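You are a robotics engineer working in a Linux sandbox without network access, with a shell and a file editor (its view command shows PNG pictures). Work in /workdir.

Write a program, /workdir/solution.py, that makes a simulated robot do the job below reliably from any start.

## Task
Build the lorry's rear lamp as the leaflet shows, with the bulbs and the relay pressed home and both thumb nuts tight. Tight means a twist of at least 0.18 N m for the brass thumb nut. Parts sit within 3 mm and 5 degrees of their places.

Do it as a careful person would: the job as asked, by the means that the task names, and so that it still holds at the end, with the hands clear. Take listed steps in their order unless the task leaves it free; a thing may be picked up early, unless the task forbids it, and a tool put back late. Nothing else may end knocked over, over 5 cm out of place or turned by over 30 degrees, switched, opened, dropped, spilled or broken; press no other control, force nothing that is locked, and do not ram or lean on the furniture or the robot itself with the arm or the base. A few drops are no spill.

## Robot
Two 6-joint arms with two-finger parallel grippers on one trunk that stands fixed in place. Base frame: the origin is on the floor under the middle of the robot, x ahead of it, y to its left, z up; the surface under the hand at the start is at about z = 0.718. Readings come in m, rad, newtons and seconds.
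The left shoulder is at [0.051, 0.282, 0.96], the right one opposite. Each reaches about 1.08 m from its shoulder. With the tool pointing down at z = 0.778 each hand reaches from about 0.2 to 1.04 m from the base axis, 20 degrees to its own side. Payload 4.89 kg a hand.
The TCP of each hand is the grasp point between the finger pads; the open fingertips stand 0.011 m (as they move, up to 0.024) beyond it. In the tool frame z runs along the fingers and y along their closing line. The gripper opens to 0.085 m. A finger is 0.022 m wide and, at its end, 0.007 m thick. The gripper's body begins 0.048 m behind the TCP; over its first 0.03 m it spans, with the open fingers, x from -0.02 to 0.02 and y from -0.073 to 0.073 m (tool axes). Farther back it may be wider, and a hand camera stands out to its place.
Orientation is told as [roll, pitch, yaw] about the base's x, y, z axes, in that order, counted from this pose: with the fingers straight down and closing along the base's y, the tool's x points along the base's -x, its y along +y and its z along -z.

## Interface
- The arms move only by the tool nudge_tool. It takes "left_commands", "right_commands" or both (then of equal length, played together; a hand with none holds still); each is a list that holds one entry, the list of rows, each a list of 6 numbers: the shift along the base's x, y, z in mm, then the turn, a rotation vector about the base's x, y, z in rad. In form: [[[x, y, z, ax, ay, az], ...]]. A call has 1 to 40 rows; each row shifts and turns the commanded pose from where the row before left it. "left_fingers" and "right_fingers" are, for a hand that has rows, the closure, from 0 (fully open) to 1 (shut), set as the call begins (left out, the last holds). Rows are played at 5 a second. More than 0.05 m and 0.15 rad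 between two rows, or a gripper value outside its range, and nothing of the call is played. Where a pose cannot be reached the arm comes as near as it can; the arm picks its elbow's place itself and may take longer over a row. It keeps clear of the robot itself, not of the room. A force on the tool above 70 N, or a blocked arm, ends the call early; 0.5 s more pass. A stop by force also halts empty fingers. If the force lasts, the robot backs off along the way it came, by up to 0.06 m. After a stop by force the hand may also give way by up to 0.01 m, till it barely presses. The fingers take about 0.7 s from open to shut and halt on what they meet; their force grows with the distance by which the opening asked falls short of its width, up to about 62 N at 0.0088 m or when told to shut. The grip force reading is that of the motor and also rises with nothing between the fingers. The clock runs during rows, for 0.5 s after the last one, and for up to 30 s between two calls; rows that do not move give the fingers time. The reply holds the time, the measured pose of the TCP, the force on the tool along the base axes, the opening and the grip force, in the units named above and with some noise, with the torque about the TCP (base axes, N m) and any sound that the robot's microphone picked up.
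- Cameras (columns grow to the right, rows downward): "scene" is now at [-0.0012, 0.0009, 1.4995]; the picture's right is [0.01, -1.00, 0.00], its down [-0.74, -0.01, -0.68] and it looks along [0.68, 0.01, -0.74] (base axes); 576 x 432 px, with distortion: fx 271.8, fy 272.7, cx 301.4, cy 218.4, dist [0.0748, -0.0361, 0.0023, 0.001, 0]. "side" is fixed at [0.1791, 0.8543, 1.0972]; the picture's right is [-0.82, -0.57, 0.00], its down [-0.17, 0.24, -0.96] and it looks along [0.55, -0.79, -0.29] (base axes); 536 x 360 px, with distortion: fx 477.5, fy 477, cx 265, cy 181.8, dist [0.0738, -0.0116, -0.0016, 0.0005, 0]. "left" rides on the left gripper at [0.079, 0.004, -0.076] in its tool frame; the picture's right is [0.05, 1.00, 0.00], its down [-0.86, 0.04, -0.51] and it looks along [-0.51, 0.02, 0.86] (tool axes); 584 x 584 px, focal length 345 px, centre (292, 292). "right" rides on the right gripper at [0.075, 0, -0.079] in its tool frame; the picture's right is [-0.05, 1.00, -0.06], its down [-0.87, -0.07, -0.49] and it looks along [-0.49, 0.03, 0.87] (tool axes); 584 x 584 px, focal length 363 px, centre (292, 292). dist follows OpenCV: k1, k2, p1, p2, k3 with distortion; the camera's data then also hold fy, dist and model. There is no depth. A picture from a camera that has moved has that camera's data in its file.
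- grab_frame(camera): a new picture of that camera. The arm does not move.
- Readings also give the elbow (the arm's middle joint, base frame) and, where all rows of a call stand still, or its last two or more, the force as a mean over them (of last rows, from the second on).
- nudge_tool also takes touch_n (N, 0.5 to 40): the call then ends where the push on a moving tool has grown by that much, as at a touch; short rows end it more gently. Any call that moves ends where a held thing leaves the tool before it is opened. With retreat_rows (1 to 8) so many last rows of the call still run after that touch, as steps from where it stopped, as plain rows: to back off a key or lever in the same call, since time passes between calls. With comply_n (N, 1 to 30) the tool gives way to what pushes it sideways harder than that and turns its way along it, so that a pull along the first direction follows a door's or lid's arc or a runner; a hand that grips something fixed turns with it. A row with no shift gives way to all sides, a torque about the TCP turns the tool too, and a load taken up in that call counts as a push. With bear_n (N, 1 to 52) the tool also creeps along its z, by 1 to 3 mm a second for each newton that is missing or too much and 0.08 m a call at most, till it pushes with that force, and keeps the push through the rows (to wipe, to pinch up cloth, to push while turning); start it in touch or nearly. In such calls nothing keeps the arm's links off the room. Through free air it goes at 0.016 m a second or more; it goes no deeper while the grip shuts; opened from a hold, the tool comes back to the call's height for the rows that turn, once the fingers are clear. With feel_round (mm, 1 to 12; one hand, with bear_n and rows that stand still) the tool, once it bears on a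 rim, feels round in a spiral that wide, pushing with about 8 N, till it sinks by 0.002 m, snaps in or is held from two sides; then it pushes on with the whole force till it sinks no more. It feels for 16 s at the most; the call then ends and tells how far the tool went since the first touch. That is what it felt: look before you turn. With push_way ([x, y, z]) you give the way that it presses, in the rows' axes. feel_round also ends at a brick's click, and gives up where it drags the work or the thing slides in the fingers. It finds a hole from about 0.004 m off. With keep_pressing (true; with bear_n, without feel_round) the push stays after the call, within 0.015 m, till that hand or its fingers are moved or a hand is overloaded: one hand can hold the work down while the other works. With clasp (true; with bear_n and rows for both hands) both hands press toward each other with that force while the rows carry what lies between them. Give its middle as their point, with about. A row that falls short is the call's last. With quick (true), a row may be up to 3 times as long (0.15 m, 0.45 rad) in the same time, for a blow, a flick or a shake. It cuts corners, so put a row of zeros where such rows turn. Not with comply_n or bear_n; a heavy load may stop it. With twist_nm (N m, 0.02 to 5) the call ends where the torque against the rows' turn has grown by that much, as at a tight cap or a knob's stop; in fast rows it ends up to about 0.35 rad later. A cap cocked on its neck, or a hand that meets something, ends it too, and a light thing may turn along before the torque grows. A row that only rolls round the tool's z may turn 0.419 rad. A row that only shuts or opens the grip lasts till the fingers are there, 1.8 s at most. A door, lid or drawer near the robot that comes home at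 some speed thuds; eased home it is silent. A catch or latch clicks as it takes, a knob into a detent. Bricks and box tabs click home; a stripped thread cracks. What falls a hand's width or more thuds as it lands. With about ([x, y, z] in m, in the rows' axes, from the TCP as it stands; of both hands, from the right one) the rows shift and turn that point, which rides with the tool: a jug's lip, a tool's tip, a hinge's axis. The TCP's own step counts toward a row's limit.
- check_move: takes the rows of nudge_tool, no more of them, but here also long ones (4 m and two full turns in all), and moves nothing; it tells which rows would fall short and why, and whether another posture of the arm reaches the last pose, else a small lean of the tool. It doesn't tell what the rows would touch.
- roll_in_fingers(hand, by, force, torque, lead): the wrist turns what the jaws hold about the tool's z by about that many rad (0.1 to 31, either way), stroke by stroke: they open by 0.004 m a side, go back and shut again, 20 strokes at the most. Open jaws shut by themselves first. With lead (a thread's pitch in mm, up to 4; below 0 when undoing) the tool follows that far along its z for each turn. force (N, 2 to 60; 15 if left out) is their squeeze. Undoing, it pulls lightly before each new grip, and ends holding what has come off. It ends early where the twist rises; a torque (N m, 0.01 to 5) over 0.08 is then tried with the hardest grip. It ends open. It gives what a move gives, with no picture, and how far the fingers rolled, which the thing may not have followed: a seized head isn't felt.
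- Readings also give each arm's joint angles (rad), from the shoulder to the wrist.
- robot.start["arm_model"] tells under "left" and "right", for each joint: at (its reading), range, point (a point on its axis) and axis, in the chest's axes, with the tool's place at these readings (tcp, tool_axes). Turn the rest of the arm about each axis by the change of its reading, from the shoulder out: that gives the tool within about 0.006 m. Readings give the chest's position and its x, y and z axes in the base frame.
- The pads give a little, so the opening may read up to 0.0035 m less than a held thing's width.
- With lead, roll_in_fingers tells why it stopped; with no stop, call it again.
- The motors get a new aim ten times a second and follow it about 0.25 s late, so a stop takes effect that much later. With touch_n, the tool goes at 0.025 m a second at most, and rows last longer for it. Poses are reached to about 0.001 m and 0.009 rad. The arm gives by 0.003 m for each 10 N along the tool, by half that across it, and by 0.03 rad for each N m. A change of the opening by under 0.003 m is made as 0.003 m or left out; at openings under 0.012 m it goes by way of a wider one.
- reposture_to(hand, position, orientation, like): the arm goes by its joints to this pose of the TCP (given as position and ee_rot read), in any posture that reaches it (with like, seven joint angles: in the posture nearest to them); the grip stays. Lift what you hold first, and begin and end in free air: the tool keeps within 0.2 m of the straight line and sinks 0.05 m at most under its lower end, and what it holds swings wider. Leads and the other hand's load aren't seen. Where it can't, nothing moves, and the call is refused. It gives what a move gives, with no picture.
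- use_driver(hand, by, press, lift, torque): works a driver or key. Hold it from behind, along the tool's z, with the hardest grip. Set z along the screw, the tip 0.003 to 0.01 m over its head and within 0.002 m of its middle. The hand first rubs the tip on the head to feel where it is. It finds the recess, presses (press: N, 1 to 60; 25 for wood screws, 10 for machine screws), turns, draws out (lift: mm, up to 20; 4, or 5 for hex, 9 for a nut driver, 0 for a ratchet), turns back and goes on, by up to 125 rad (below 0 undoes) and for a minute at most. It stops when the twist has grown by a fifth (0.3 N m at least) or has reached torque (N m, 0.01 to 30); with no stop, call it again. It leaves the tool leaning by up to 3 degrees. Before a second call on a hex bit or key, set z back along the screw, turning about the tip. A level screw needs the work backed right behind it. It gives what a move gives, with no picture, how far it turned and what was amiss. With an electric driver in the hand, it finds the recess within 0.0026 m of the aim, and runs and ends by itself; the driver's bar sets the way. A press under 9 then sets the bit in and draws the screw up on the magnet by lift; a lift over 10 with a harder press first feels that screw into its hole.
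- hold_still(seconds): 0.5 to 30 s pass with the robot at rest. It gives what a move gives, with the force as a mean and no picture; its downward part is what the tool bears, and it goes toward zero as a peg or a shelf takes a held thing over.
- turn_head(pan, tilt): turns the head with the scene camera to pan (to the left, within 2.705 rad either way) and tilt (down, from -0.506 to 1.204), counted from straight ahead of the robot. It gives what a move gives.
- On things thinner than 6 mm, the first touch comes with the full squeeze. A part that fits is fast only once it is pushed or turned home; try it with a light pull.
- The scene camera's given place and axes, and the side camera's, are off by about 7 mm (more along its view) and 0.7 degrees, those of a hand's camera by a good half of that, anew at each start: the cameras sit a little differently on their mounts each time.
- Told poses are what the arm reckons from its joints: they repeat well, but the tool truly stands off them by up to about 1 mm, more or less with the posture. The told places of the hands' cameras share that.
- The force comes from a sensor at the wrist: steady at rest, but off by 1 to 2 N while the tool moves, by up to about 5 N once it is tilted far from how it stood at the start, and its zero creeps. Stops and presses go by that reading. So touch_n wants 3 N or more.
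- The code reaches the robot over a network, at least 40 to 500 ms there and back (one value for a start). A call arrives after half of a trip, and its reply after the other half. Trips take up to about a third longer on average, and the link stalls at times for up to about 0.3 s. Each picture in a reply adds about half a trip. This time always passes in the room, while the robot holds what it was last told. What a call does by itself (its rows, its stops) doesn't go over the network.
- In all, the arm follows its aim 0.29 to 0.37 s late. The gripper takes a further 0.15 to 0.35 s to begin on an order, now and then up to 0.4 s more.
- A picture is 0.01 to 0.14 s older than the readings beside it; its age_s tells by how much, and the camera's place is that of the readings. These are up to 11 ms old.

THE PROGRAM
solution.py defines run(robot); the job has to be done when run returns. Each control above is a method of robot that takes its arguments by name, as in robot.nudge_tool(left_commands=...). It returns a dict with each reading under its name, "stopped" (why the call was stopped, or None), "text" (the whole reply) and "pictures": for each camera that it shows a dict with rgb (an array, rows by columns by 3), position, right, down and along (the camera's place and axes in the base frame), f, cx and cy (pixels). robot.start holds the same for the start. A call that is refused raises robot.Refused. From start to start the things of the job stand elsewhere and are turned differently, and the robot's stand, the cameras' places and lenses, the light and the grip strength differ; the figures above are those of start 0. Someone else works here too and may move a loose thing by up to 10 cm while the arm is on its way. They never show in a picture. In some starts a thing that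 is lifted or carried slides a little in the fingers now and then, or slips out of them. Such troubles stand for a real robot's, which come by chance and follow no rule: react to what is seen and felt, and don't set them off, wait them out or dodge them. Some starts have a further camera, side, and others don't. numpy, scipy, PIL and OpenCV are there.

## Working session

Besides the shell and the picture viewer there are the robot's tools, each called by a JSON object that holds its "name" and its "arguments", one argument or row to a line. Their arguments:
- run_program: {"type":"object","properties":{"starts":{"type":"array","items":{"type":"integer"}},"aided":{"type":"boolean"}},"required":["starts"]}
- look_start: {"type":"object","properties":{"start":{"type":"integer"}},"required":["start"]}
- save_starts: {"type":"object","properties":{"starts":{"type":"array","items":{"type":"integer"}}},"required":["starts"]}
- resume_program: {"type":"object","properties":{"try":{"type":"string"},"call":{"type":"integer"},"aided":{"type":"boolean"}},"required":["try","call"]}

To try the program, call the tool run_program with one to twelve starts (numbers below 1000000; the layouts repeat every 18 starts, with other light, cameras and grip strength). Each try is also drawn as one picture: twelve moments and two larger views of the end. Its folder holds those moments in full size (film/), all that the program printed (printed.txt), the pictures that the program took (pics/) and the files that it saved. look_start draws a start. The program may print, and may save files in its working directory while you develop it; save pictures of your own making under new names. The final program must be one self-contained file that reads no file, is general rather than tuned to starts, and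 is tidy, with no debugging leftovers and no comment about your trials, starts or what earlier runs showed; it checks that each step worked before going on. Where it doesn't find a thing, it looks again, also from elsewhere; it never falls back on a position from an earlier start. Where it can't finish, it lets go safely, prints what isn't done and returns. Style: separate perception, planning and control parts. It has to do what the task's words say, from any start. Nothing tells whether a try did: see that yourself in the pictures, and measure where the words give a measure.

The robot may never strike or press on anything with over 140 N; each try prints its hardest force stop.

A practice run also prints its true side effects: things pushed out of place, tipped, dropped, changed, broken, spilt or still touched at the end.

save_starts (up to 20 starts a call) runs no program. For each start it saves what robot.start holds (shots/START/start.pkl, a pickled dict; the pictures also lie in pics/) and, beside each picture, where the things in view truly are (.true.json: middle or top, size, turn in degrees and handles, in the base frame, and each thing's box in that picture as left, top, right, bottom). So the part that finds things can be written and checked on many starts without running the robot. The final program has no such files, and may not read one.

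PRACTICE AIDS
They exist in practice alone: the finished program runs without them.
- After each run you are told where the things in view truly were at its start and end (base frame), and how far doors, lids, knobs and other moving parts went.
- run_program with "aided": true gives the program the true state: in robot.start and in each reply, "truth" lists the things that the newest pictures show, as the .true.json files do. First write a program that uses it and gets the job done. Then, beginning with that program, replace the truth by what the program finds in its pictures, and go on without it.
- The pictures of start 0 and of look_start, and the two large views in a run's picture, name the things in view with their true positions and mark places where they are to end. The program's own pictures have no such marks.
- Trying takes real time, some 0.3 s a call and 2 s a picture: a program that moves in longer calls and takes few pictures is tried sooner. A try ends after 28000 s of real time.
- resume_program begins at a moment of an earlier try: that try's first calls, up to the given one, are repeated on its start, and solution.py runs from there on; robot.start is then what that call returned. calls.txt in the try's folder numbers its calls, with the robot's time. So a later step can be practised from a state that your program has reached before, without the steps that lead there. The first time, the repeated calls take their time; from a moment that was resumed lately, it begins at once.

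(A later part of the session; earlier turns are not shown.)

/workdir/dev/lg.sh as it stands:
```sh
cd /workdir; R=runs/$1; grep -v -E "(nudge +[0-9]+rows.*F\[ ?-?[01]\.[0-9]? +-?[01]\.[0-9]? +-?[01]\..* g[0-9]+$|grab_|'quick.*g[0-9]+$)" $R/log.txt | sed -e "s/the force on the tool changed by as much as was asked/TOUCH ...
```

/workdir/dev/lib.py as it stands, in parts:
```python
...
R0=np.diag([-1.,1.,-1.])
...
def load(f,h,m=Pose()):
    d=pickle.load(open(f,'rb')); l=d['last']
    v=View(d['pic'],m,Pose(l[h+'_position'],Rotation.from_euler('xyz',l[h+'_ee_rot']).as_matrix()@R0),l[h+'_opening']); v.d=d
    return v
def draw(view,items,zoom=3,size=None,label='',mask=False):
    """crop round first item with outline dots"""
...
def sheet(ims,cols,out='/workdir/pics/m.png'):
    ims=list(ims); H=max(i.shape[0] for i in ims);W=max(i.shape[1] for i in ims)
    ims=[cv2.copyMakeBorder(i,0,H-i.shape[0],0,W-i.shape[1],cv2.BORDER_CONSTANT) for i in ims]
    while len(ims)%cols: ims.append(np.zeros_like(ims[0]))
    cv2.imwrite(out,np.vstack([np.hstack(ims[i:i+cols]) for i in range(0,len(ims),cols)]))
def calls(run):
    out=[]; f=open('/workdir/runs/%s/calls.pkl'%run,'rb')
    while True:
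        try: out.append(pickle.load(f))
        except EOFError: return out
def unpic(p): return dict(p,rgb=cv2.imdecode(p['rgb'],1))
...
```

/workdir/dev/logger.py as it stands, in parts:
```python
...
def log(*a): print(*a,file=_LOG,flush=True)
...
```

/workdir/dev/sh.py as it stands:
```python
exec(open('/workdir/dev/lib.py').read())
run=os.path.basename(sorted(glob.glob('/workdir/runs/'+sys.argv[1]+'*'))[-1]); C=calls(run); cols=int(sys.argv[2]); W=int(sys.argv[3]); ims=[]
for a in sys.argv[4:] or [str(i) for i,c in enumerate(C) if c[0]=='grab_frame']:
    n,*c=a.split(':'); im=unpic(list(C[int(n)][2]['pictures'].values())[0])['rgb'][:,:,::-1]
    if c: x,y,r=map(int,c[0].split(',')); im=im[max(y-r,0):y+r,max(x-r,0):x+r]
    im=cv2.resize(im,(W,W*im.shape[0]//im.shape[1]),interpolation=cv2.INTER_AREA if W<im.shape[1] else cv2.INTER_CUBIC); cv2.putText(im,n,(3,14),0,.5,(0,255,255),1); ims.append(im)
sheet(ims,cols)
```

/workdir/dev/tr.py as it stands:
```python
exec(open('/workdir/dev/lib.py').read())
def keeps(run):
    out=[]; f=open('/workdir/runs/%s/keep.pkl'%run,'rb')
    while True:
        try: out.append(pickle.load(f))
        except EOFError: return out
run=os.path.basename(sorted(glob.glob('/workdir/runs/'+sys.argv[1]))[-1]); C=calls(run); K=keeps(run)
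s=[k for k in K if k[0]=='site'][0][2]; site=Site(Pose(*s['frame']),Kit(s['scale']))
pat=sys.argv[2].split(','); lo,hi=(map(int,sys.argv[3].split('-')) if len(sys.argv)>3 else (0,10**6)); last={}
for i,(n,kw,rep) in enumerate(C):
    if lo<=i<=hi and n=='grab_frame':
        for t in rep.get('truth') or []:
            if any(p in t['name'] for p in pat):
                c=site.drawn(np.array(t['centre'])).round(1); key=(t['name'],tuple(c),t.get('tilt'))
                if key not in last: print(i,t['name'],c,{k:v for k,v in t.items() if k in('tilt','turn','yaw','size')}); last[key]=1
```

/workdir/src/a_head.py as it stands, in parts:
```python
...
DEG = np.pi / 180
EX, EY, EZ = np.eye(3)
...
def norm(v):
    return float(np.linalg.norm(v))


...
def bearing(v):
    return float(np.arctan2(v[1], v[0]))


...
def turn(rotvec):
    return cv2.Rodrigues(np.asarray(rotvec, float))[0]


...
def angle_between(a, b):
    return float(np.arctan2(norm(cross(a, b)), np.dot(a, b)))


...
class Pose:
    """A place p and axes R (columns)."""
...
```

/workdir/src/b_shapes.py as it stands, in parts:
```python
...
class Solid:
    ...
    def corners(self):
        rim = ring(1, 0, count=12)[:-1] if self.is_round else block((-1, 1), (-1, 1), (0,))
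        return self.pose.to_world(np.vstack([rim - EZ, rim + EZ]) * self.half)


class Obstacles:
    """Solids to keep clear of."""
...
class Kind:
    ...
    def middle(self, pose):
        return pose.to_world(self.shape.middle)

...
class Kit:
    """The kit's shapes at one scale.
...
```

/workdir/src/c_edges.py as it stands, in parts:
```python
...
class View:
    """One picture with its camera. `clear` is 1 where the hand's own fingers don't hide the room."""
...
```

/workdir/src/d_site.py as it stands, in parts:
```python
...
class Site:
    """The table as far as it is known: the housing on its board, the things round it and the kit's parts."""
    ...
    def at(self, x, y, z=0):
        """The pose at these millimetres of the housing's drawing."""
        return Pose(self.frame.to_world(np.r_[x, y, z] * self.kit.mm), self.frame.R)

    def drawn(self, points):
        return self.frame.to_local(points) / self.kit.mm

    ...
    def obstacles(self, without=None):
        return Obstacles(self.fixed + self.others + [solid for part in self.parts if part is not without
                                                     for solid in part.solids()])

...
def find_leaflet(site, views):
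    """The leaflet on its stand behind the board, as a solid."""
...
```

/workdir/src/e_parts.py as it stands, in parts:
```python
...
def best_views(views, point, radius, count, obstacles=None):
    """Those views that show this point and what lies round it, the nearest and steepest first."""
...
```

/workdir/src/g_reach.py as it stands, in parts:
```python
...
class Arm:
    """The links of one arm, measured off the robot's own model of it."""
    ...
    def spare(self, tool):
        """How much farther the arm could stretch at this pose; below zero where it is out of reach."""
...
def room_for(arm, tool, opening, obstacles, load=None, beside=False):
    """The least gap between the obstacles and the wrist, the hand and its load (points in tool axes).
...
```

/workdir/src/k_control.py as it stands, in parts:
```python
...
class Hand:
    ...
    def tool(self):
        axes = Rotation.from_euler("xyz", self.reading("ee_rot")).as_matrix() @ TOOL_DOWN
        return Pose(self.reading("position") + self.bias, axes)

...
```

```bash
cd /workdir && python3 - <<'EOF'
import re,glob,numpy as np
for s in range(12):
    for l in open('runs/011_start%d/log.txt'%s):
        if l.startswith('INHAND'):
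            e=re.findall(r'err\[([^\]]*)\]',l)
            err=np.array(e[0].split(),float) if e else None
            if 'MOVED' in l or err is None or np.abs(err).max()>1.6: print(s,l[7:].strip()[:170])
EOF
grep -h '^!!' runs/011_start*/log.txt | sed 's/#[0-9]*//' | sort | uniq -c | sort -rn | cut -c1-200
```

```text
0 #155 bulb at[-79.2 23.4 59.7] t0 err[-1.3 -0.1 0.3] T1 s0.11 MOVED at[-78.4 25.8 59.5] t7 err[ 1.1 -0.7 0.1] T1 s0.28
1 #113 reflector at[ 0.6 24.4 49.4] t0 err[ 0.2 -0.4 0. ] T0 s0.16 MOVED at[ 2.9 26.1 44.8] t5 err[ 2. -2.4 -4.3] T0 s0.30
1 #166 bulb at[-79. 24.5 59.9] t0 err[-1. -0.6 0.8] T1 s0.03 MOVED at[-80.9 38.2 53.8] t0 err[11.5 2.6 -4.9] T1 s0.17
1 #226 bulb at[-80.4 24.1 59.8] t0 err[-1.5 -0.3 0.7] T1 s0.17 MOVED at[-80.4 25.4 60.3] t16 err[-0.3 -0.2 1.2] T1 s0.22
2 #163 bulb at[-79.4 23.2 58.7] t0 err[ 0.6 1.7 -0.1] T2 s0.18
2 #200 bulb at[-229.2 -211.7 3.9] t80 err[-0.5 -0.2 2.5] T80 s0.00
2 #222 bulb at[-0.2 23.8 58.6] t0 err[-1.5 0.2 0.8] T1 s-0.07 MOVED at[ 1.5 30.1 55.4] t1 err[ 4.7 -1.9 -2.4] T1 s0.22
2 #257 bulb at[79.3 22.8 58.6] t0 err[-2.1 0.4 -0.2] T0 s0.06 MOVED at[80.2 25. 58.2] t7 err[ 0.1 -0.7 -0.6] T0 s0.33
2 #342 lens at[79.3 23.7 70.6] t0 err[-0.2 -0.7 -0.3] T0 s0.18 MOVED at[79.7 23.5 70.9] t1 err[-0.4 -1.1 -0. ] T0 s0.37
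2 #366 bezel at[-0.3 24.2 77.1] t0 err[-0.1 0.2 0.1] T0 s0.00 MOVED at[-3.1 24.6 65.1] t32 err[ 0.5 3. -11.8] T0 s0.07
2 #375 bezel at[ 1.8 24.2 77.1] t0 err[ -1.2 -2.8 -13.8] T1 s0.06 MOVED at[-0.5 24.2 82. ] t0 err[-1. -0.6 -9. ] T1 s0.17
3 #221 bulb at[ 0.2 24.7 58.8] t0 err[-0.9 -0.4 0.3] T1 s0.04 MOVED at[-1. 28.3 57.1] t7 err[ 2.8 0.5 -1.3] T1 s0.27
3 #233 bulb at[ 0.4 21.4 54.9] t0 err[ 3.8 0.6 -12.5] T19 s0.05 MOVED at[ 0.5 21.8 65.2] t8 err[ 4.2 0.4 -2.3] T19 s0.21
3 #242 bulb at[-1.5 29.5 58.8] t2 err[ 4. -0.1 -3.6] T5 s-0.04 MOVED at[-2.4 31.5 61.5] t10 err[ 6. 0.8 -1. ] T5 s0.16
3 #287 bulb at[-0.3 24. 58.6] t0 err[ 9.5 0. -6.8] T70 s0.19
4 #164 bulb at[-79.2 23.4 59.9] t0 err[-1.4 0.2 0.4] T1 s0.04 MOVED at[-79.6 23.5 58.8] t16 err[-1.4 0.6 -0.7] T1 s0.24
4 #202 bulb at[-0.2 23.3 59.1] t0 err[-1.1 0.4 0.6] T3 s0.04 MOVED at[-0.7 13.2 61. ] t24 err[-11. 0.2 2.4] T3 s0.18
4 #214 bulb at[-0.4 20.7 55.4] t1 err[-7.6 0.4 -5. ] T67 s-0.11 MOVED at[-0.6 14. 51.7] t1 err[-14.1 0.1 -8.6] T67 s0.12
4 #248 bulb at[-0.4 22.8 58.6] t0 err[-2.6 -0.5 0. ] T12 s0.13 MOVED at[-0.2 24.1 58.7] t24 err[-1.4 -0.6 0.2] T12 s0.33
4 #291 bulb at[-229.9 -209. 3.8] t80 err[ 0.3 -1.2 0.7] T81 s0.06 MOVED at[-230.1 -208.3 1.4] t80 err[ 1. -0.9 -1.7] T81 s0.65
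4 #310 bulb at[79.6 23.6 58.4] t0 err[-0.3 -0.2 0.9] T1 s0.03 MOVED at[80.2 31. 55.8] t8 err[ 6.8 -0.3 -1.6] T1 s0.22
4 #396 lens at[80.6 23.9 70.4] t0 err[ 0. -0.2 -0.4] T0 s0.13 MOVED at[76.1 27. 60. ] t8 err[ 2.7 4.4 -10.6] T0 s0.30
4 #404 lens at[76.6 26.5 70.1] t2 err[ 3.2 4.9 -9.7] T3 s0.15
4 #543 thumb nut at[145.9 25.6 50.6] t0 err[0.1 0.4 0.3] T2 s0.05 MOVED at[139.8 28.1 42.6] t8 err[ 2.1 6.5 -7.5] T2 s0.20
5 #158 bulb at[-80.2 24.2 58.6] t0 err[-1.6 0.6 0.4] T1 s0.17 MOVED at[-79.9 27.5 58.6] t8 err[1.6 0.1 0.4] T1 s0.37
6 #165 bulb at[-80.9 24.3 59.3] t0 err[-0.8 -0.1 -0.5] T0 s0.08 MOVED at[-81.2 38.7 53.5] t0 err[12.8 0. -5.9] T0 s0.20
6 #170 bulb at[-81. 23.9 55.7] t0 err[11.7 -0.9 -6.9] T3 s-0.05 MOVED at[-80.9 19.6 59.4] t8 err[ 7.7 -1. -3.4] T3 s0.20
6 #181 bulb at[-83.2 27.8 54.7] t0 err[ 12.5 -0.9 -10.8] T27 s-0.02 MOVED at[-83.4 40.6 50.1] t7 err[ 24.7 -1. -15.2] T27 s0.16
6 #214 bulb at[-80.6 23.5 58.9] t0 err[-0.6 -0.3 0.2] T0 s0.18 MOVED at[-80.6 31.2 57.9] t0 err[ 6.7 -0.4 -0.8] T0 s0.27
6 #223 bulb at[-82.1 36.8 60.1] t2 err[14.1 -0.1 -8.7] T53 s0.04 MOVED at[-82.1 36.8 67.1] t31 err[14.1 -0.1 -2.1] T53 s0.26
6 #251 bulb at[-79.5 23.1 59.3] t0 err[-1.1 -0.3 0.6] T0 s0.05 MOVED at[-79.7 27. 57.9] t7 err[ 2.7 -0.2 -0.8] T0 s0.18
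6 #565 relay at[ 41.5 -42.9 44.3] t2 err[ 0.3 -0.9 -1.7] T2 s0.37
6 #805 relay at[ 42.5 -35.8 41.6] t0 err[-0. -0. 1.7] T1 s0.66
7 #117 reflector at[-79.4 23.4 48.7] t0 err[-1.4 0.4 1.4] T0 s0.09 MOVED at[-79.7 33.7 45.7] t1 err[ 8.8 0.4 -1.6] T0 s0.33
7 #125 reflector at[-79.5 24.1 43.7] t0 err[ 9.3 0.4 -2.5] T1 s0.33
7 #131 reflector at[-78.9 29.3 44. ] t0 err[ 9.5 -0.3 -2.2] T1 s0.34
7 #177 reflector at[-0.1 22.7 48.2] t0 err[ 0.5 -0.7 1.8] T0 s0.20
7 #221 bulb at[-79.1 22.9 58.5] t0 err[-0.9 0.1 1.1] T1 s0.02 MOVED at[-76. 34.8 54.9] t8 err[10.7 -3.4 -2.5] T1 s0.20
7 #254 bulb at[ -65.2 -209.8 3.6] t80 err[ 0.6 -0.2 1.9] T80 s0.12 MOVED at[ -64.8 -208.8 1. ] t80 err[ 1.4 -0.6 -0.7] T80 s0.63
7 #271 bulb at[-79.3 24.2 58.8] t0 err[-0.5 0.3 2.3] T1 s-0.01 MOVED at[-77.7 31.7 55.7] t1 err[ 6.8 -1.5 -0.7] T1 s0.17
7 #279 bulb at[-82.7 22.1 54.4] t0 err[ 6.5 -1.4 -6. ] T1 s-0.08 MOVED at[-83.4 20.5 61.2] t8 err[ 5. -0.6 0.7] T1 s0.22
7 #318 bulb at[-0.4 23.5 58.7] t0 err[-0.8 0.6 1.2] T1 s0.09 MOVED at[ 0.9 30.2 57.4] t8 err[ 5.8 -0.9 -0. ] T1 s0.28
7 #329 bulb at[ 1.1 25.8 59. ] t0 err[ 5.5 -1.9 -0.5] T10 s0.04
7 #337 bulb at[-1.2 24.6 58.1] t0 err[ 4.3 -0.7 -1.4] T14 s-0.03 MOVED at[ 1.4 36.3 55.6] t8 err[15.8 -3.6 -3.8] T14 s0.21
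7 #412 bulb at[-0.8 22.5 58.8] t0 err[ -7.8 1. -11.7] T89 s0.03
8 #157 bulb at[-79.5 23.3 58.9] t0 err[-1.5 1.6 0.4] T1 s0.16 MOVED at[-77.1 26. 59.1] t0 err[ 0.7 -1. 0.5] T1 s0.31
8 #296 lens at[-0.6 23.6 71.4] t0 err[-0.3 0. 7.3] T1 s0.03 MOVED at[-2.9 25.7 64. ] t8 err[1.9 2. 0.2] T1 s0.55
8 #317 lens at[80.1 24.3 70.2] t0 err[ 0.1 -0.2 0.1] T0 s0.17 MOVED at[79.9 24.3 71.7] t0 err[ 0.1 -0.1 1.5] T0 s0.40
8 #339 bezel at[-0.1 23.5 78. ] t0 err[-0.5 0.6 1.6] T0 s0.25 MOVED at[-0.3 23.6 76.6] t1 err[-0.4 0.7 0.2] T0 s0.42
8 #527 relay at[339.9 138.9 37.1] t0 err[-0.4 -0.7 -0.4] T1 s0.07 MOVED at[332.8 138.6 33.5] t17 err[ 0.2 6. -3.8] T1 s0.63
8 #532 relay at[339.9 139.6 37.6] t0 err[ 0.3 5.2 -4.9] T18 s0.40
8 #536 relay at[339.8 139.7 36.9] t0 err[ 0.4 5.3 -5.6] T18 s0.52
8 #566 relay at[340.8 139.8 37.9] t0 err[-0.6 0.3 0.3] T0 s0.07 MOVED at[340.8 121. 31. ] t16 err[-18.4 2.5 -6.2] T0 s0.19
8 #662 relay at[337.5 137.7 36. ] t1 err[-7.2 0.7 -3.4] T89 s0.23
8 #851 relay at[ 39.7 -41.8 45.6] t0 err[ 0.3 -0.5 2.7] T0 s0.18 MOVED at[ 39.3 -44.4 36.7] t26 err[-2.1 0.1 -5.8] T0 s0.71
9 #194 bulb at[-0.3 25.1 59.2] t0 err[-0.6 0.5 0.2] T0 s0.09 MOVED at[ 0.9 30.9 57. ] t0 err[ 5.2 0. -2. ] T0 s0.34
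9 #230 bulb at[80.7 23.9 59. ] t0 err[-1. 0.8 1.1] T7 s-0.00 MOVED at[75.1 11.1 69.7] t8 err[-14.2 4.8 11.6] T7 s0.29
9 #239 bulb at[74.1 21.3 54.5] t2 err[-12.3 4. 1.5] T2 s-0.12 MOVED at[70. 12.4 43.7] t31 err[-21.6 6.9 -9.1] T2 s0.25
9 #251 bulb at[80.1 31.9 58.7] t2 err[-22.2 2.4 -12.3] T132 s0.12 MOVED at[78.5 20. 65.8] t9 err[-34.1 2.6 -5.3] T132 s0.21
9 #284 bulb at[80.8 23.7 58.8] t0 err[-1.2 -0.3 0.8] T1 s0.08 MOVED at[78.2 29.9 56.8] t0 err[ 4.6 3. -1.1] T1 s0.30
10 #189 bulb at[ 0.7 25. 57.8] t0 err[-0.7 -0.1 0.3] T2 s0.03 MOVED at[ 1.3 31.3 54.8] t8 err[ 5.4 -1. -2.7] T2 s0.18
10 #225 bulb at[-285.5 -210.2 3.8] t80 err[-0.5 0.3 0.2] T80 s0.10 MOVED at[-282.2 -210. -3.6] t56 err[-0.4 -2.9 -7.1] T80 s0.38
10 #292 lens at[-80.4 24.1 70.9] t0 err[-0. -0.4 3.1] T0 s0.24 MOVED at[-82.3 26.3 67.8] t7 err[2.3 1.3 0.1] T0 s0.55
10 #370 bezel at[-0.6 22. 77.3] t0 err[-0.6 1.4 -9.5] T10 s0.03
10 #381 bezel at[-4.2 24.5 77.4] t2 err[ -0.9 0.8 -11.4] T0 s0.09 MOVED at[-4.9 24.5 90. ] t1 err[-1. 1.5 0.9] T0 s0.20
10 #506 relay at[ 39.2 -42.4 44.4] t0 err[-1.1 -0. 2.1] T1 s0.09 MOVED at[ 39.3 -54. 31.5] t32 err[-12.5 0.6 -10.6] T1 s0.29
10 #539 relay at[340. 139.7 36.5] t0 err[-0.3 -0.7 -0.7] T0 s0.19 MOVED at[339.9 140.9 35.9] t1 err[ 0.8 -0.6 -1.3] T0 s0.52
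10 #561 relay at[ 40.1 -43.2 44.8] t0 err[0. 1.2 5.5] T7 s-0.01 MOVED at[ 40.6 -43.5 36.4] t25 err[-0.2 0.7 -2.8] T7 s0.45
10 #570 relay at[ 38.7 -43.3 42.3] t3 err[ 0.1 0.5 -3. ] T37 s0.05
10 #580 relay at[ 36.5 -43. 45.1] t1 err[-0.6 0.6 -3.2] T36 s0.15 MOVED at[ 32.3 -43.5 44.9] t25 err[-0.8 4.8 -3.5] T36 s0.35
10 #685 relay at[335.4 136.5 35.4] t1 err[-5.3 0.1 -5.8] T92 s0.25 MOVED at[335.2 136.6 34.7] t3 err[-5.2 0.2 -6.5] T92 s0.73
10 #694 relay at[340.3 129.2 36.8] t2 err[-5.8 -0.4 -6.4] T93 s0.73
10 #701 relay at[335.3 118.4 31.9] t1 err[-6. 0.2 -7.2] T95 s0.38
11 #134 reflector at[80.5 24.3 48.3] t0 err[-0. -1. -1.8] T2 s0.12 MOVED at[84.9 26.1 42.5] t15 err[ 1.2 -5.3 -7.2] T2 s0.26
11 #145 reflector at[83.2 25.4 49.7] t2 err[ 1.7 -6.6 -4.5] T18 s0.17 MOVED at[76.6 22.9 55.4] t18 err[ 0. -0.2 0.9] T18 s0.47
11 #170 bulb at[-79.3 24.9 59.8] t0 err[-1.1 0.7 1. ] T1 s0.10 MOVED at[-78.3 26.7 58.8] t0 err[ 0.4 -0.4 0. ] T1 s0.25
11 #246 bulb at[80.5 23.5 59.5] t0 err[-0.7 1.1 0.7] T0 s0.22 MOVED at[82.4 26.7 58.3] t1 err[ 2. -1. -0.5] T0 s0.41
11 #350 bezel at[ 0.1 23.6 77. ] t0 err[ 0.1 -0.1 0. ] T0 s0.00 MOVED at[ 0.9 23.6 58.4] t17 err[ -0. -0.8 -17.4] T0 s0.10
11 #360 bezel at[ 2.5 24.5 77.3] t1 err[ -1.3 -4.4 -17.6] T9 s0.05 MOVED at[-4.1 25.6 92.3] t9 err[ 0.3 1.6 -3.6] T9 s0.16
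     25 !! set_down Mishap it would not go in 
      5 !! press_home Mishap it did not stand in its socket 
      4 !! set_down Mishap it had swung in the fingers 
      3 !! take Mishap the fingers did not get round it 
      3 !! do_step Trouble a relay did not get to its seat: it would not go in 
      3 !! bring Trouble a relay did not get to its seat: it would not go in 
      2 !! take Mishap it was no longer where it had been seen 
      2 !! do_step Trouble a bulb is not to be found 
      2 !! do_step Trouble a bulb did not get to its seat: no grip has room 
      2 !! bring Trouble a bulb is not to be found 
      2 !! bring Trouble a bulb did not get to its seat: no grip has room 
      1 !! take Mishap the fingers did not close on it 
      1 !! set_down Mishap stopped in row 5 (left hand): the held thing left the tool; the commanded pose is now the measured one 
      1 !! do_step Trouble a thumb nut is not to be found 
      1 !! do_step Trouble a bulb is not fast: it did not stand in its socket 
      1 !! do_step Trouble a bezel is not to be found 
      1 !! bring Trouble a thumb nut is not to be found 
      1 !! bring Trouble a bezel is not to be found 
```

```bash
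cd /workdir && cat >> dev/lib.py <<'EOF'
def keeps(run):
    out=[]; f=open('/workdir/runs/%s/keep.pkl'%run,'rb')
    while True:
        try: out.append(pickle.load(f))
        except EOFError: return out
MID={'bezel':5,'lens':28,'reflector':13,'relay':9.5,'thumb nut':7.5,'bulb':23.5}
class Run:
    def __init__(s,run):
        s.name=run; s.C=calls(run); s.K=keeps(run); s.s=[k for k in s.K if k[0]=='site'][0][2]; s.site=Site(Pose(*s.s['frame']),Kit(s.s['scale'])); s.kit=s.site.kit
        s.rd={}; rd={}
        for i,(n,kw,rep) in enumerate(s.C):
            if n!='grab_frame': rd=dict(rd,**rep)
            s.rd[i]=rd
    def kind(s,name): return getattr(s.kit,name.split()[-1])
    def view(s,i):
        n,kw,rep=s.C[i]; h=kw['camera']; rd=s.rd[i]; b=s.s['bias'][h]; p=unpic(rep['pictures'][h])
        v=View(dict(p,position=p['position']+b),Pose(*s.s[h]),Pose(rd[h+'_position']+b,Rotation.from_euler('xyz',rd[h+'_ee_rot']).as_matrix()@R0),rd[h+'_opening']); v.truth=rep.get('truth'); v.side=h; v.n=i
        return v
    def before(s,i,k=1): return [s.view(j) for j in [j for j in range(i+1) if s.C[j][0]=='grab_frame'][-k:]]
EOF
cat > dev/u1.py <<'EOF'
exec(open('/workdir/dev/lib.py').read())
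ims=[]
for a in sys.argv[1:]:
    s,n=a.split(':'); R=Run('011_start'+s); k=[k for k in R.K if k[0]=='inhand' and k[1]==int(n)][0][2]; v=R.view(int(n)); kind=R.kind(k['kind'])
    ims.append(draw(v,[(kind.shape,v.tool@Pose(*k['held']))],size=320,label=a))
sheet(ims,4)
EOF
python3 dev/u1.py 0:155 1:166 2:222 3:221 4:202 4:248 6:165 7:221 9:230 10:189 11:170 8:157
```

```text
(no output)
```

View /workdir/pics/m.png

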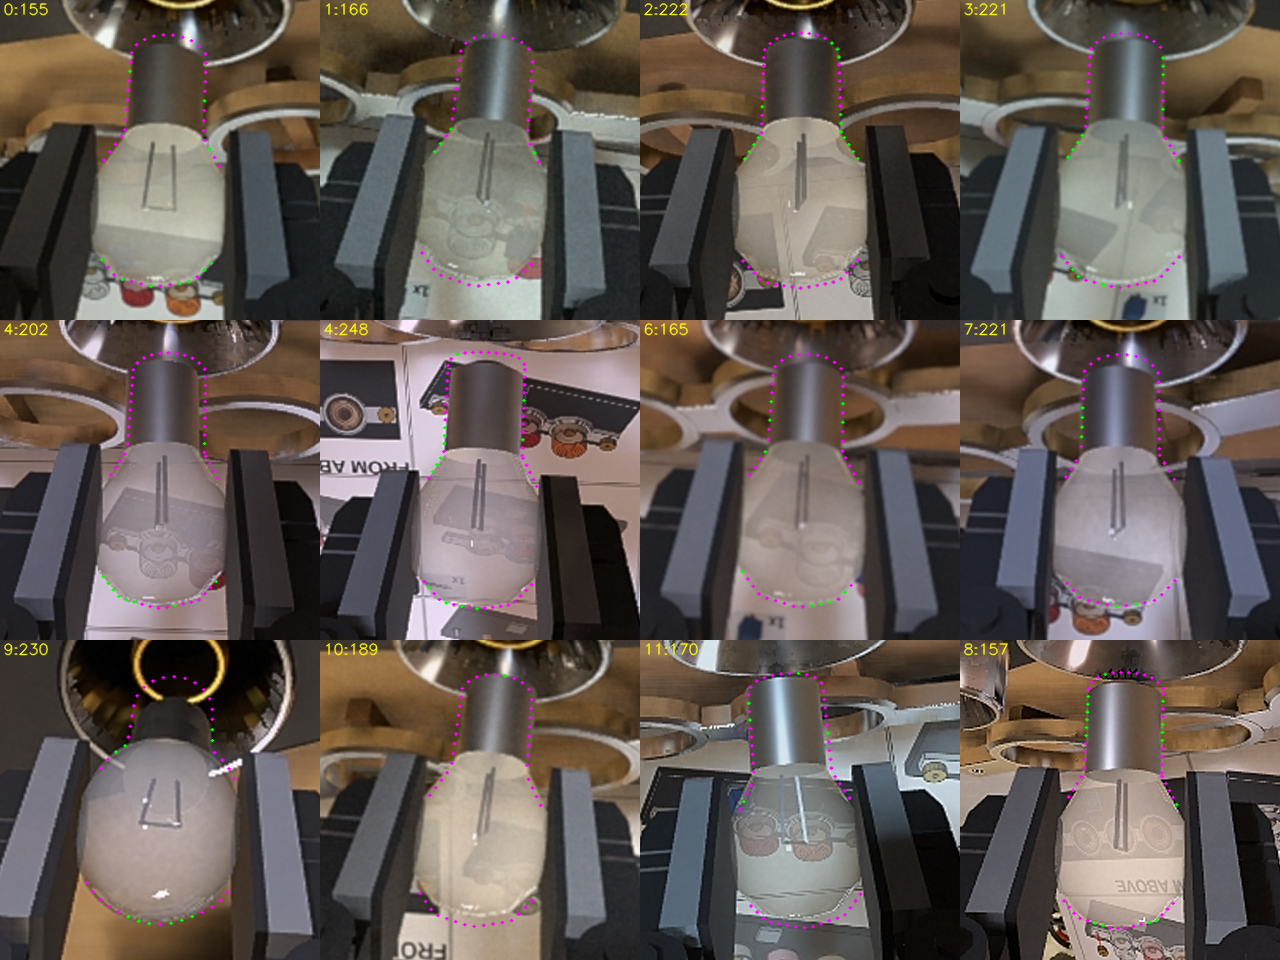

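```bash
cd /workdir && sh dev/lg.sh 011_start0 200 | grep -E "^(SITE|FOUND b|EXAM|PLAN|!!|====)" | tail -22 | head -12; grep -n -E "no longer|left the tool|did not close|not get round" runs/011_start*/log.txt | grep '!!' | cut -c1-150; grep -h -E "^(EXAMINE|FOUND)" runs/011_start*/log.txt | python3 -c "
import sys,re,numpy as np,collections
D=collections.defaultdict(list)
for l in sys.stdin:
    w=l.split(); e=re.findall(r'err\[([^\]]*)\]',l)
    name=w[0]+' '+(w[2] if w[0]=='EXAMINE' else w[1])
    if 'None' in l or not e: D[name].append(99)
    else: D[name].append(np.linalg.norm(np.array(e[0].split(),float)))
for k,v in sorted(D.items()): v=np.array(v); print(k,len(v),'med %.1f'%np.median(v),np.sort(v)[::-1][:12].round(1))
"
```

```text
PLAN bulb L c3.3 tilt45/35 w24 op40/40 seat
==== STEP bulb  #233 t392
EXAMINE #237 bulb at[-294.8 217.8 -12.4] t80 err[-0.6 -0.8 2. ] T80 s0.41
PLAN bulb None
EXAMINE #242 bulb at[-294.6 218. -12.4] t80 err[-0.4 -0.9 2. ] T80 s0.38
PLAN bulb None
EXAMINE #247 bulb at[-294.9 218.1 -12.4] t80 err[-0.3 -0.7 2. ] T80 s0.36
PLAN bulb None
EXAMINE #252 bulb at[-294.8 218. -12.4] t80 err[-0.4 -0.8 2. ] T80 s0.42
PLAN bulb None
EXAMINE #257 bulb at[-294.7 218.2 -12.4] t80 err[-0.2 -0.9 2. ] T80 s0.40
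PLAN bulb None
runs/011_start10/log.txt:918:!! take Mishap the fingers did not get round it #731
runs/011_start3/log.txt:140:!! take Mishap it was no longer where it had been seen #112
runs/011_start3/log.txt:331:!! take Mishap the fingers did not get round it #265
runs/011_start3/log.txt:344:!! take Mishap the fingers did not get round it #274
runs/011_start7/log.txt:113:!! set_down Mishap stopped in row 5 (left hand): the held thing left the tool; the commanded pose is now the measured one 
runs/011_start7/log.txt:466:!! take Mishap it was no longer where it had been seen #372
runs/011_start7/log.txt:495:!! take Mishap the fingers did not close on it #395
EXAMINE bezel 14 med 0.9 [99.   1.5  1.4  1.2  1.1  1.   1.   0.8  0.8  0.8  0.8  0.7]
EXAMINE bulb 81 med 2.2 [99. 99. 99. 99. 99. 99. 99. 99. 99. 99. 99. 99.]
EXAMINE lens 21 med 0.7 [1.4 1.4 1.4 1.1 1.  0.9 0.9 0.9 0.8 0.8 0.7 0.7]
EXAMINE reflector 41 med 0.8 [99.  99.   2.1  2.1  1.7  1.5  1.5  1.5  1.5  1.2  1.1  1.1]
EXAMINE relay 53 med 0.7 [99.  99.  99.  99.  99.  99.  99.  99.  99.   7.9  7.1  1.6]
EXAMINE thumb 15 med 0.9 [99.   1.2  1.1  1.1  1.1  1.   1.   0.9  0.7  0.6  0.6  0.5]
FOUND bezel 12 med 0.9 [1.5 1.4 1.1 1.  1.  0.9 0.9 0.9 0.8 0.8 0.6 0.5]
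FOUND bulb 36 med 1.3 [2.2 2.2 2.1 2.1 2.1 2.1 1.6 1.6 1.5 1.5 1.5 1.5]
FOUND lens 36 med 0.8 [2.4 2.1 1.6 1.4 1.3 1.3 1.3 1.2 1.2 1.1 1.  1. ]
FOUND reflector 36 med 0.9 [1.8 1.6 1.5 1.5 1.5 1.4 1.4 1.2 1.1 1.1 1.  1. ]
FOUND relay 12 med 9.0 [11.2 10.7 10.2 10.1 10.   9.1  9.   8.8  7.8  7.8  6.9  4.1]
FOUND thumb 24 med 0.8 [1.5 1.4 1.3 1.3 1.2 1.2 1.1 1.1 1.  1.  0.9 0.8]
```

```bash
cd /workdir && python3 dev/sh.py 011_start0 2 500 235 237; sed -n 133,152p runs/011_start3/log.txt | grep -v '^#' | cut -c1-170;  sed -n 104,135p runs/011_start7/log.txt | grep -v -E 'quick|grab' | cut -c1-250
```

```text
EXAMINE #108 reflector at[-442.6 -0.8 -11. ] t0 err[-0.3 -0.3 0.8] T0 s0.42
PLAN reflector L c0.5 tilt0/0 w49 op65/65 seat
NOTSEEN #112 reflector at[-442.6 -0.8 -11. ] t0 err[-85.3 5.7 0.8] T0 s0.00 [-0.5 -0.3 -0.3]
!! take Mishap it was no longer where it had been seen #112
EXAMINE #117 reflector None was at[-442.6 -0.8 -11. ] t0 err[-85.3 5.7 0.8] T0
SEEN #86 reflector at[-194.3 -171.1 -11. ] t0 err[-0.3 -0.2 1.5] T0 s0.33 [-0.6 -0.3 -0.4]
#87 nudge {'touch_n': 5} 8rows l t164 p[529.1 195.9 744.8] r[ 0.1 0. -4.1] F[-0.1 -0.4 0.2] T[ 0.05 -0.03 0.03] op65.2 g0
#88 nudge 2rows l t165 p[528. 196. 743.8] r[ 0.1 0. -4.1] F[ 0.2 -0.3 -0.1] T[0.05 0.02 0.02] op65.2 g0
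#89 nudge 2rows l t166 p[528.9 195.4 743.9] r[-0.3 0. -3.7] F[ 0.4 -0.3 0.2] T[0.04 0.05 0.02] op65.2 g0
#90 nudge {'left_fingers': 0.484} 2rows l t168 p[528.8 195.4 744. ] r[-0.3 -0.1 -3.7] F[ 0.5 -0.1 0. ] T[0.01 0.05 0.01] op48.1 g20
#91 nudge 1rows l t169 p[528.8 195.4 744. ] r[-0.3 -0.1 -3.7] F[ 0.2 -0.2 -0.1] T[ 0.03 -0.01 0.01] op48.1 g20
#92 nudge 12rows l t170 p[565.2 172.4 803. ] r[-0.3 0.2 -9. ] F[-0.3 -0.2 0.3] T[ 0.01 -0.06 0.02] op44.5 g0 stopped in row 5 (left hand): the held thing left the tool; the commanded pose is now the measured one
!! set_down Mishap stopped in row 5 (left hand): the held thing left the tool; the commanded pose is now the measured one #92
#93 nudge {'left_fingers': 0.316} 2rows l t172 p[565.3 172.4 803. ] r[-0.3 0.1 -9. ] F[-0.6 0.3 -0.3] T[-0.04 -0.09 0. ] op58.3 g0
#94 nudge 1rows l t173 p[565.3 172.4 803. ] r[-0.3 0.1 -9. ] F[-0.1 0.2 -0.3] T[-0.03 -0.03 0. ] op58.3 g0
#95 nudge 5rows l t175 p[565.1 172.3 841.8] r[-0.3 0.1 -9. ] F[-0.1 0.2 -0.9] T[-0.02 -0.04 0. ] op58.3 g0
EXAMINE #99 reflector None was at[-171.9 -133.6 49. ] t0 err[ 25.9 -42.5 48.6] T90
SEARCH #105 0 reflector at[-213.5 -160.7 1. ] t90 err[ 0.6 -0.6 1.4] T90
EXAMINE #109 reflector at[-213.7 -160.9 1. ] t90 err[ 0.5 -0.4 1.4] T90 s0.34
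PLAN reflector L c3.1 tilt45/45 w49 op65/65 seat
```

View /workdir/pics/m.png

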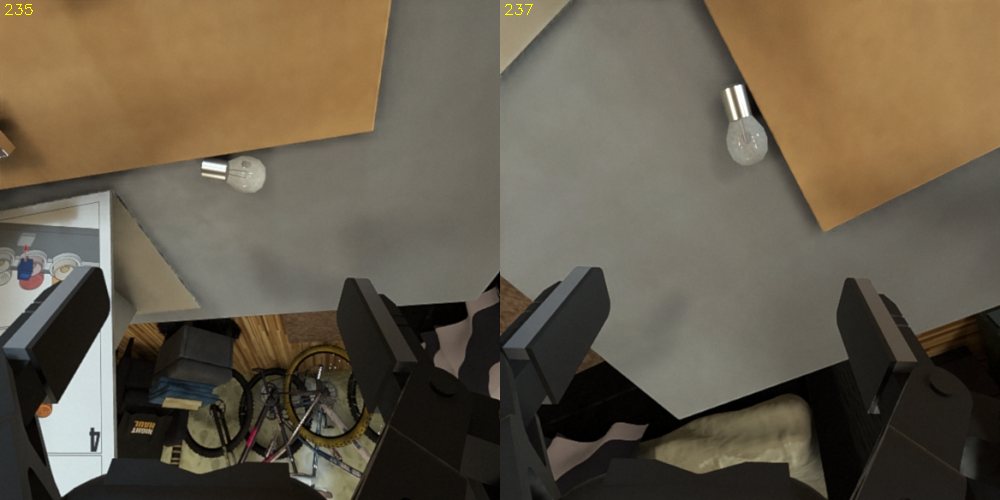

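```bash
cd /workdir && cat > dev/u2.py <<'EOF'
exec(open('/workdir/dev/lib.py').read())
R=Run('011_start0'); site=R.site; kit=R.kit; rd=R.rd[0]
arms=[Arm(rd['arm_model'][h],Pose(rd['chest position'],np.array(rd['chest axes']).T)) for h in ('left','right')]
V=[R.view(i) for i in range(3,85) if R.C[i][0]=='grab_frame' and R.C[i][1]['camera']!='scene']
L=find_leaflet(site,best_views(V,site.at(0,230).p,0.2,8)); site.others=[L]
print(site.drawn(L.corners()).round())
print([ (t['name'],site.drawn(np.array(t['centre'])),t['size'],t['yaw']) for t in R.rd[0]['truth'] if 'leaf' in t['name']])
k=[k for k in R.K if k[0]=='examine' and k[1]==237][0][2]; pose=Pose(*k['pose'])
print(site.drawn(pose.p),site.drawn(kit.bulb.middle(pose)))
ob=site.obstacles(); fx=Obstacles(site.fixed); ot=Obstacles(site.others)
pose=Pose(pose.p, turn(EZ * bearing(pose.z)) @ turn(EY * angle_between(pose.z, EZ)))
for g in kit.bulb.grips:
    t=pose@g.pose
    if t.z[2]<-0.5: print('w%.0f tilt%.0f'%(g.width*1000,angle_between(t.z,-EZ)/DEG),'spare %.3f'%arms[0].spare(t),'fixed %.1f %.1f others %.1f'%(room_for(arms[0],t,g.width,fx)*1000,room_for(arms[0],t,g.width+.006,fx,beside=True)*1000,room_for(arms[0],t,g.width,ot)*1000))
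EOF
python3 dev/u2.py
```

```text
[[-215.  408. -115.]
 [-222.  577.  178.]
 [ 239.  427. -115.]
 [ 232.  596.  178.]
 [-207.  221.   -7.]
 [-214.  389.  286.]
 [ 247.  240.   -7.]
 [ 240.  409.  286.]]
[]
[-272.27  212.3   -16.52] [-304.81  220.19  -10.61]
w24 tilt20 spare 0.046 fixed -3.3 -3.7 others 26.1
w24 tilt20 spare 0.047 fixed -3.3 -3.5 others 29.7
w24 tilt20 spare 0.046 fixed -3.9 -3.9 others 22.5
w24 tilt20 spare 0.046 fixed -3.4 -3.8 others 21.3
w24 tilt0 spare 0.048 fixed -3.9 -3.4 others 43.8
w24 tilt0 spare 0.048 fixed -3.9 -3.4 others 43.6
w24 tilt0 spare 0.048 fixed -3.4 -2.9 others 44.4
w24 tilt0 spare 0.048 fixed -1.9 -1.4 others 45.3
w24 tilt25 spare 0.038 fixed -3.1 -3.5 others 69.0
w24 tilt25 spare 0.037 fixed -3.6 -4.1 others 70.3
w24 tilt25 spare 0.038 fixed -3.3 -3.3 others 68.0
w24 tilt25 spare 0.038 fixed -2.9 -3.5 others 68.5
w24 tilt35 spare 0.030 fixed -3.0 -3.3 others 74.2
w24 tilt35 spare 0.029 fixed -4.1 -4.2 others 77.3
w24 tilt35 spare 0.030 fixed -2.9 -2.8 others 71.3
w24 tilt35 spare 0.030 fixed -3.3 -3.9 others 71.3
w24 tilt45 spare 0.019 fixed -3.6 -3.4 others 74.3
w24 tilt45 spare 0.018 fixed -4.2 -4.0 others 77.0
w24 tilt45 spare 0.019 fixed -2.4 -2.7 others 71.9
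w24 tilt45 spare 0.019 fixed -3.6 -4.0 others 72.3
w24 tilt55 spare 0.004 fixed -3.7 -3.9 others 74.9
w24 tilt55 spare 0.003 fixed -4.2 -4.0 others 77.1
w24 tilt55 spare 0.005 fixed -2.6 -2.9 others 73.1
w24 tilt55 spare 0.005 fixed -4.0 -4.0 others 73.7
w14 tilt0 spare 0.048 fixed -3.0 -3.1 others 35.2
w14 tilt0 spare 0.048 fixed -3.0 -3.1 others 35.2
w45 tilt0 spare 0.048 fixed -3.0 -4.0 others 27.9
w45 tilt0 spare -1.000 fixed -3.0 -4.0 others 27.9
w45 tilt0 spare 0.044 fixed -1.0 -1.7 others 25.6
w45 tilt0 spare -1.000 fixed -1.0 -1.7 others 25.6
w45 tilt0 spare 0.053 fixed -3.0 -4.0 others 30.5
w45 tilt0 spare -1.000 fixed -3.0 -4.0 others 30.5
w46 tilt0 spare 0.050 fixed -0.8 -0.9 others 26.4
w46 tilt0 spare -1.000 fixed -0.8 -0.9 others 26.4
w46 tilt0 spare 0.047 fixed -3.0 -4.1 others 32.3
w46 tilt0 spare 0.047 fixed -3.0 -4.1 others 12.8
w45 tilt0 spare 0.049 fixed -3.0 -4.0 others 27.2
w45 tilt0 spare -1.000 fixed -3.0 -4.0 others 27.2
w45 tilt0 spare 0.048 fixed -3.0 -4.0 others 35.7
w45 tilt0 spare 0.048 fixed -3.0 -4.0 others -0.1
```

```bash
cd /workdir && python3 dev/tr.py 011_start9 housing,relay 525-600 | cut -c1-60,95-; python3 dev/tr.py 011_start11 housing,relay 505-600| cut -c1-60,95-; grep -A12 '#538' runs/011_start11/log.txt | cut -c1-150; for s in 0 1 2 3 4 5 7; do echo S$s; python3 dev/tr.py 011_start$s housing,board | cut -c1-50 | head -8; done
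```

```text
527 flasher relay [339.5 139.7   9.4] {'size': [0.028, 0.028
532 flasher relay [ 39.7 -42.4  44.8] {'size': [0.028, 0.028
532 rear lamp housing [ 0.  -0.8  5.4] {'size': [0.327, 0.13}
540 flasher relay [ 39.6 -43.4  40.8] {'size': [0.028, 0.028
540 rear lamp housing [ 0.9 -2.  15.5] {'size': [0.327, 0.13}
549 flasher relay [ 40.4 -45.6  22.6] {'size': [0.028, 0.028
549 rear lamp housing [ 0.8 -3.   5.4] {'size': [0.327, 0.13}
560 flasher relay [ 40.5 -44.6  19.5] {'size': [0.028, 0.028
507 flasher relay [340.5 139.2   9.6] {'size': [0.026, 0.026
507 rear lamp housing [ 0.3 -0.1  5.3] {'size': [0.309, 0.12
512 flasher relay [ 40.2 -43.2  44.9] {'size': [0.026, 0.026
518 flasher relay [ 41.2 -42.1  41.7] {'size': [0.026, 0.026
518 rear lamp housing [ 0.4 -1.1 16. ] {'size': [0.309, 0.12
523 flasher relay [ 42.5 -44.1  42.7] {'size': [0.026, 0.026
523 rear lamp housing [ 1.6 -2.1 17.1] {'size': [0.309, 0.12
532 flasher relay [ 41.6 -46.3  23.5] {'size': [0.026, 0.026
532 rear lamp housing [ 0.7 -4.3  5.3] {'size': [0.309, 0.12
545 flasher relay [ 41.5 -45.3  18.1] {'size': [0.026, 0.026
#538 nudge 1rows r t1232 p[744.2 -88.5 805.3] r[ 0.2 -0.2 15.1] F[ 0.2 0.6 14.2] T[-0.03 0.05 -0.05] op0.0 g37
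#539 nudge 1rows r t1233 p[744.4 -88.3 805.3] r[ 0.1 0. 15.1] F[-0.6 -0.4 18.5] T[-0.19 0.18 -0.03] op0.0 g37
#540 nudge 1rows r t1234 p[744.4 -88.4 804.7] r[ 0.2 0. 15.1] F[-1.5 0.1 22.9] T[-0.14 0.22 -0.03] op0.0 g37
#541 nudge 1rows r t1235 p[744.6 -88.1 803.9] r[ 0.1 0.1 15.1] F[-2.7 -1.2 27. ] T[-0.13 0.28 -0.04] op0.0 g37
#542 nudge 1rows r t1236 p[744.6 -88.4 801.7] r[ 0.2 0.1 15.1] F[-2.7 -1.2 26.9] T[-0.08 0.32 -0.01] op0.0 g36
#543 nudge 1rows r t1237 p[744.6 -88.5 800. ] r[ 0.2 0.1 15.1] F[-3.2 -0.7 28.6] T[-0.06 0.35 -0.01] op0.0 g37 {'heard': 'snap'}
#544 nudge 5rows r t1238 p[742.8 -89.2 817.5] r[ 0.2 0.1 15.1] F[-0.1 0.1 0.9] T[-0.02 0. -0.03] op0.0 g37
#545 grab_ {'camera': 'right'}
SEEN #545 relay at[ 40. -42. 17.5] t0 err[ 3.2 1.1 -0.6] T0 s0.26 [-0.9  0.2 -0.4]
#546 nudge {'quick': True} 16rows r t1243 p[ 449. -500.4 999.8] r[0.4 0.1 0.1] F[0.1 0.5 0.7] T[-0.08 0.03 -0.01] op0.0 g38
END
S0
5 rear lamp housing [-0.9 -0.1  5.5] {'size': [0.3
5 lamp kit board [ -0.4  53.9 -12.4] {'size': [0.7
S1
5 rear lamp housing [ 0.6 -0.6  5.5] {'size': [0.3
5 lamp kit board [  0.3  54.4 -11.7] {'size': [0.7
177 rear lamp housing [0.7 0.4 5.5] {'size': [0.30
S2
5 rear lamp housing [0.  0.1 6.4] {'size': [0.328,
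5 lamp kit board [ -0.5  54.5 -11.7] {'size': [0.7
S3
5 rear lamp housing [0.1 0.5 5.3] {'size': [0.329,
5 lamp kit board [  0.2  53.7 -11.8] {'size': [0.7
144 rear lamp housing [-0.9 -0.6  5.3] {'size': [0
144 lamp kit board [ -0.8  53.7 -11.8] {'size': [0
166 rear lamp housing [-1.9 -0.6  5.3] {'size': [0
166 lamp kit board [ -0.9  54.7 -11.8] {'size': [0
S4
5 rear lamp housing [-0.4  0.8  6.2] {'size': [0.3
5 lamp kit board [  0.3  54.2 -11.2] {'size': [0.7
262 lamp kit board [ -0.8  54.3 -11.2] {'size': [0
322 rear lamp housing [-0.5 -0.2  6.2] {'size': [0
443 rear lamp housing [ 0.5 -1.3  6.2] {'size': [0
471 rear lamp housing [-0.5 -1.3  6.2] {'size': [0
508 rear lamp housing [-0.6 -2.3  6.2] {'size': [0
543 rear lamp housing [ 0.3 -3.4  6.2] {'size': [0
S5
5 rear lamp housing [ 1.2 -0.2  6.2] {'size': [0.3
5 lamp kit board [  0.9  54.  -12.1] {'size': [0.7
S7
5 rear lamp housing [-0.1 -0.1  4.7] {'size': [0.3
5 lamp kit board [ -0.8  53.7 -12.6] {'size': [0.7
```

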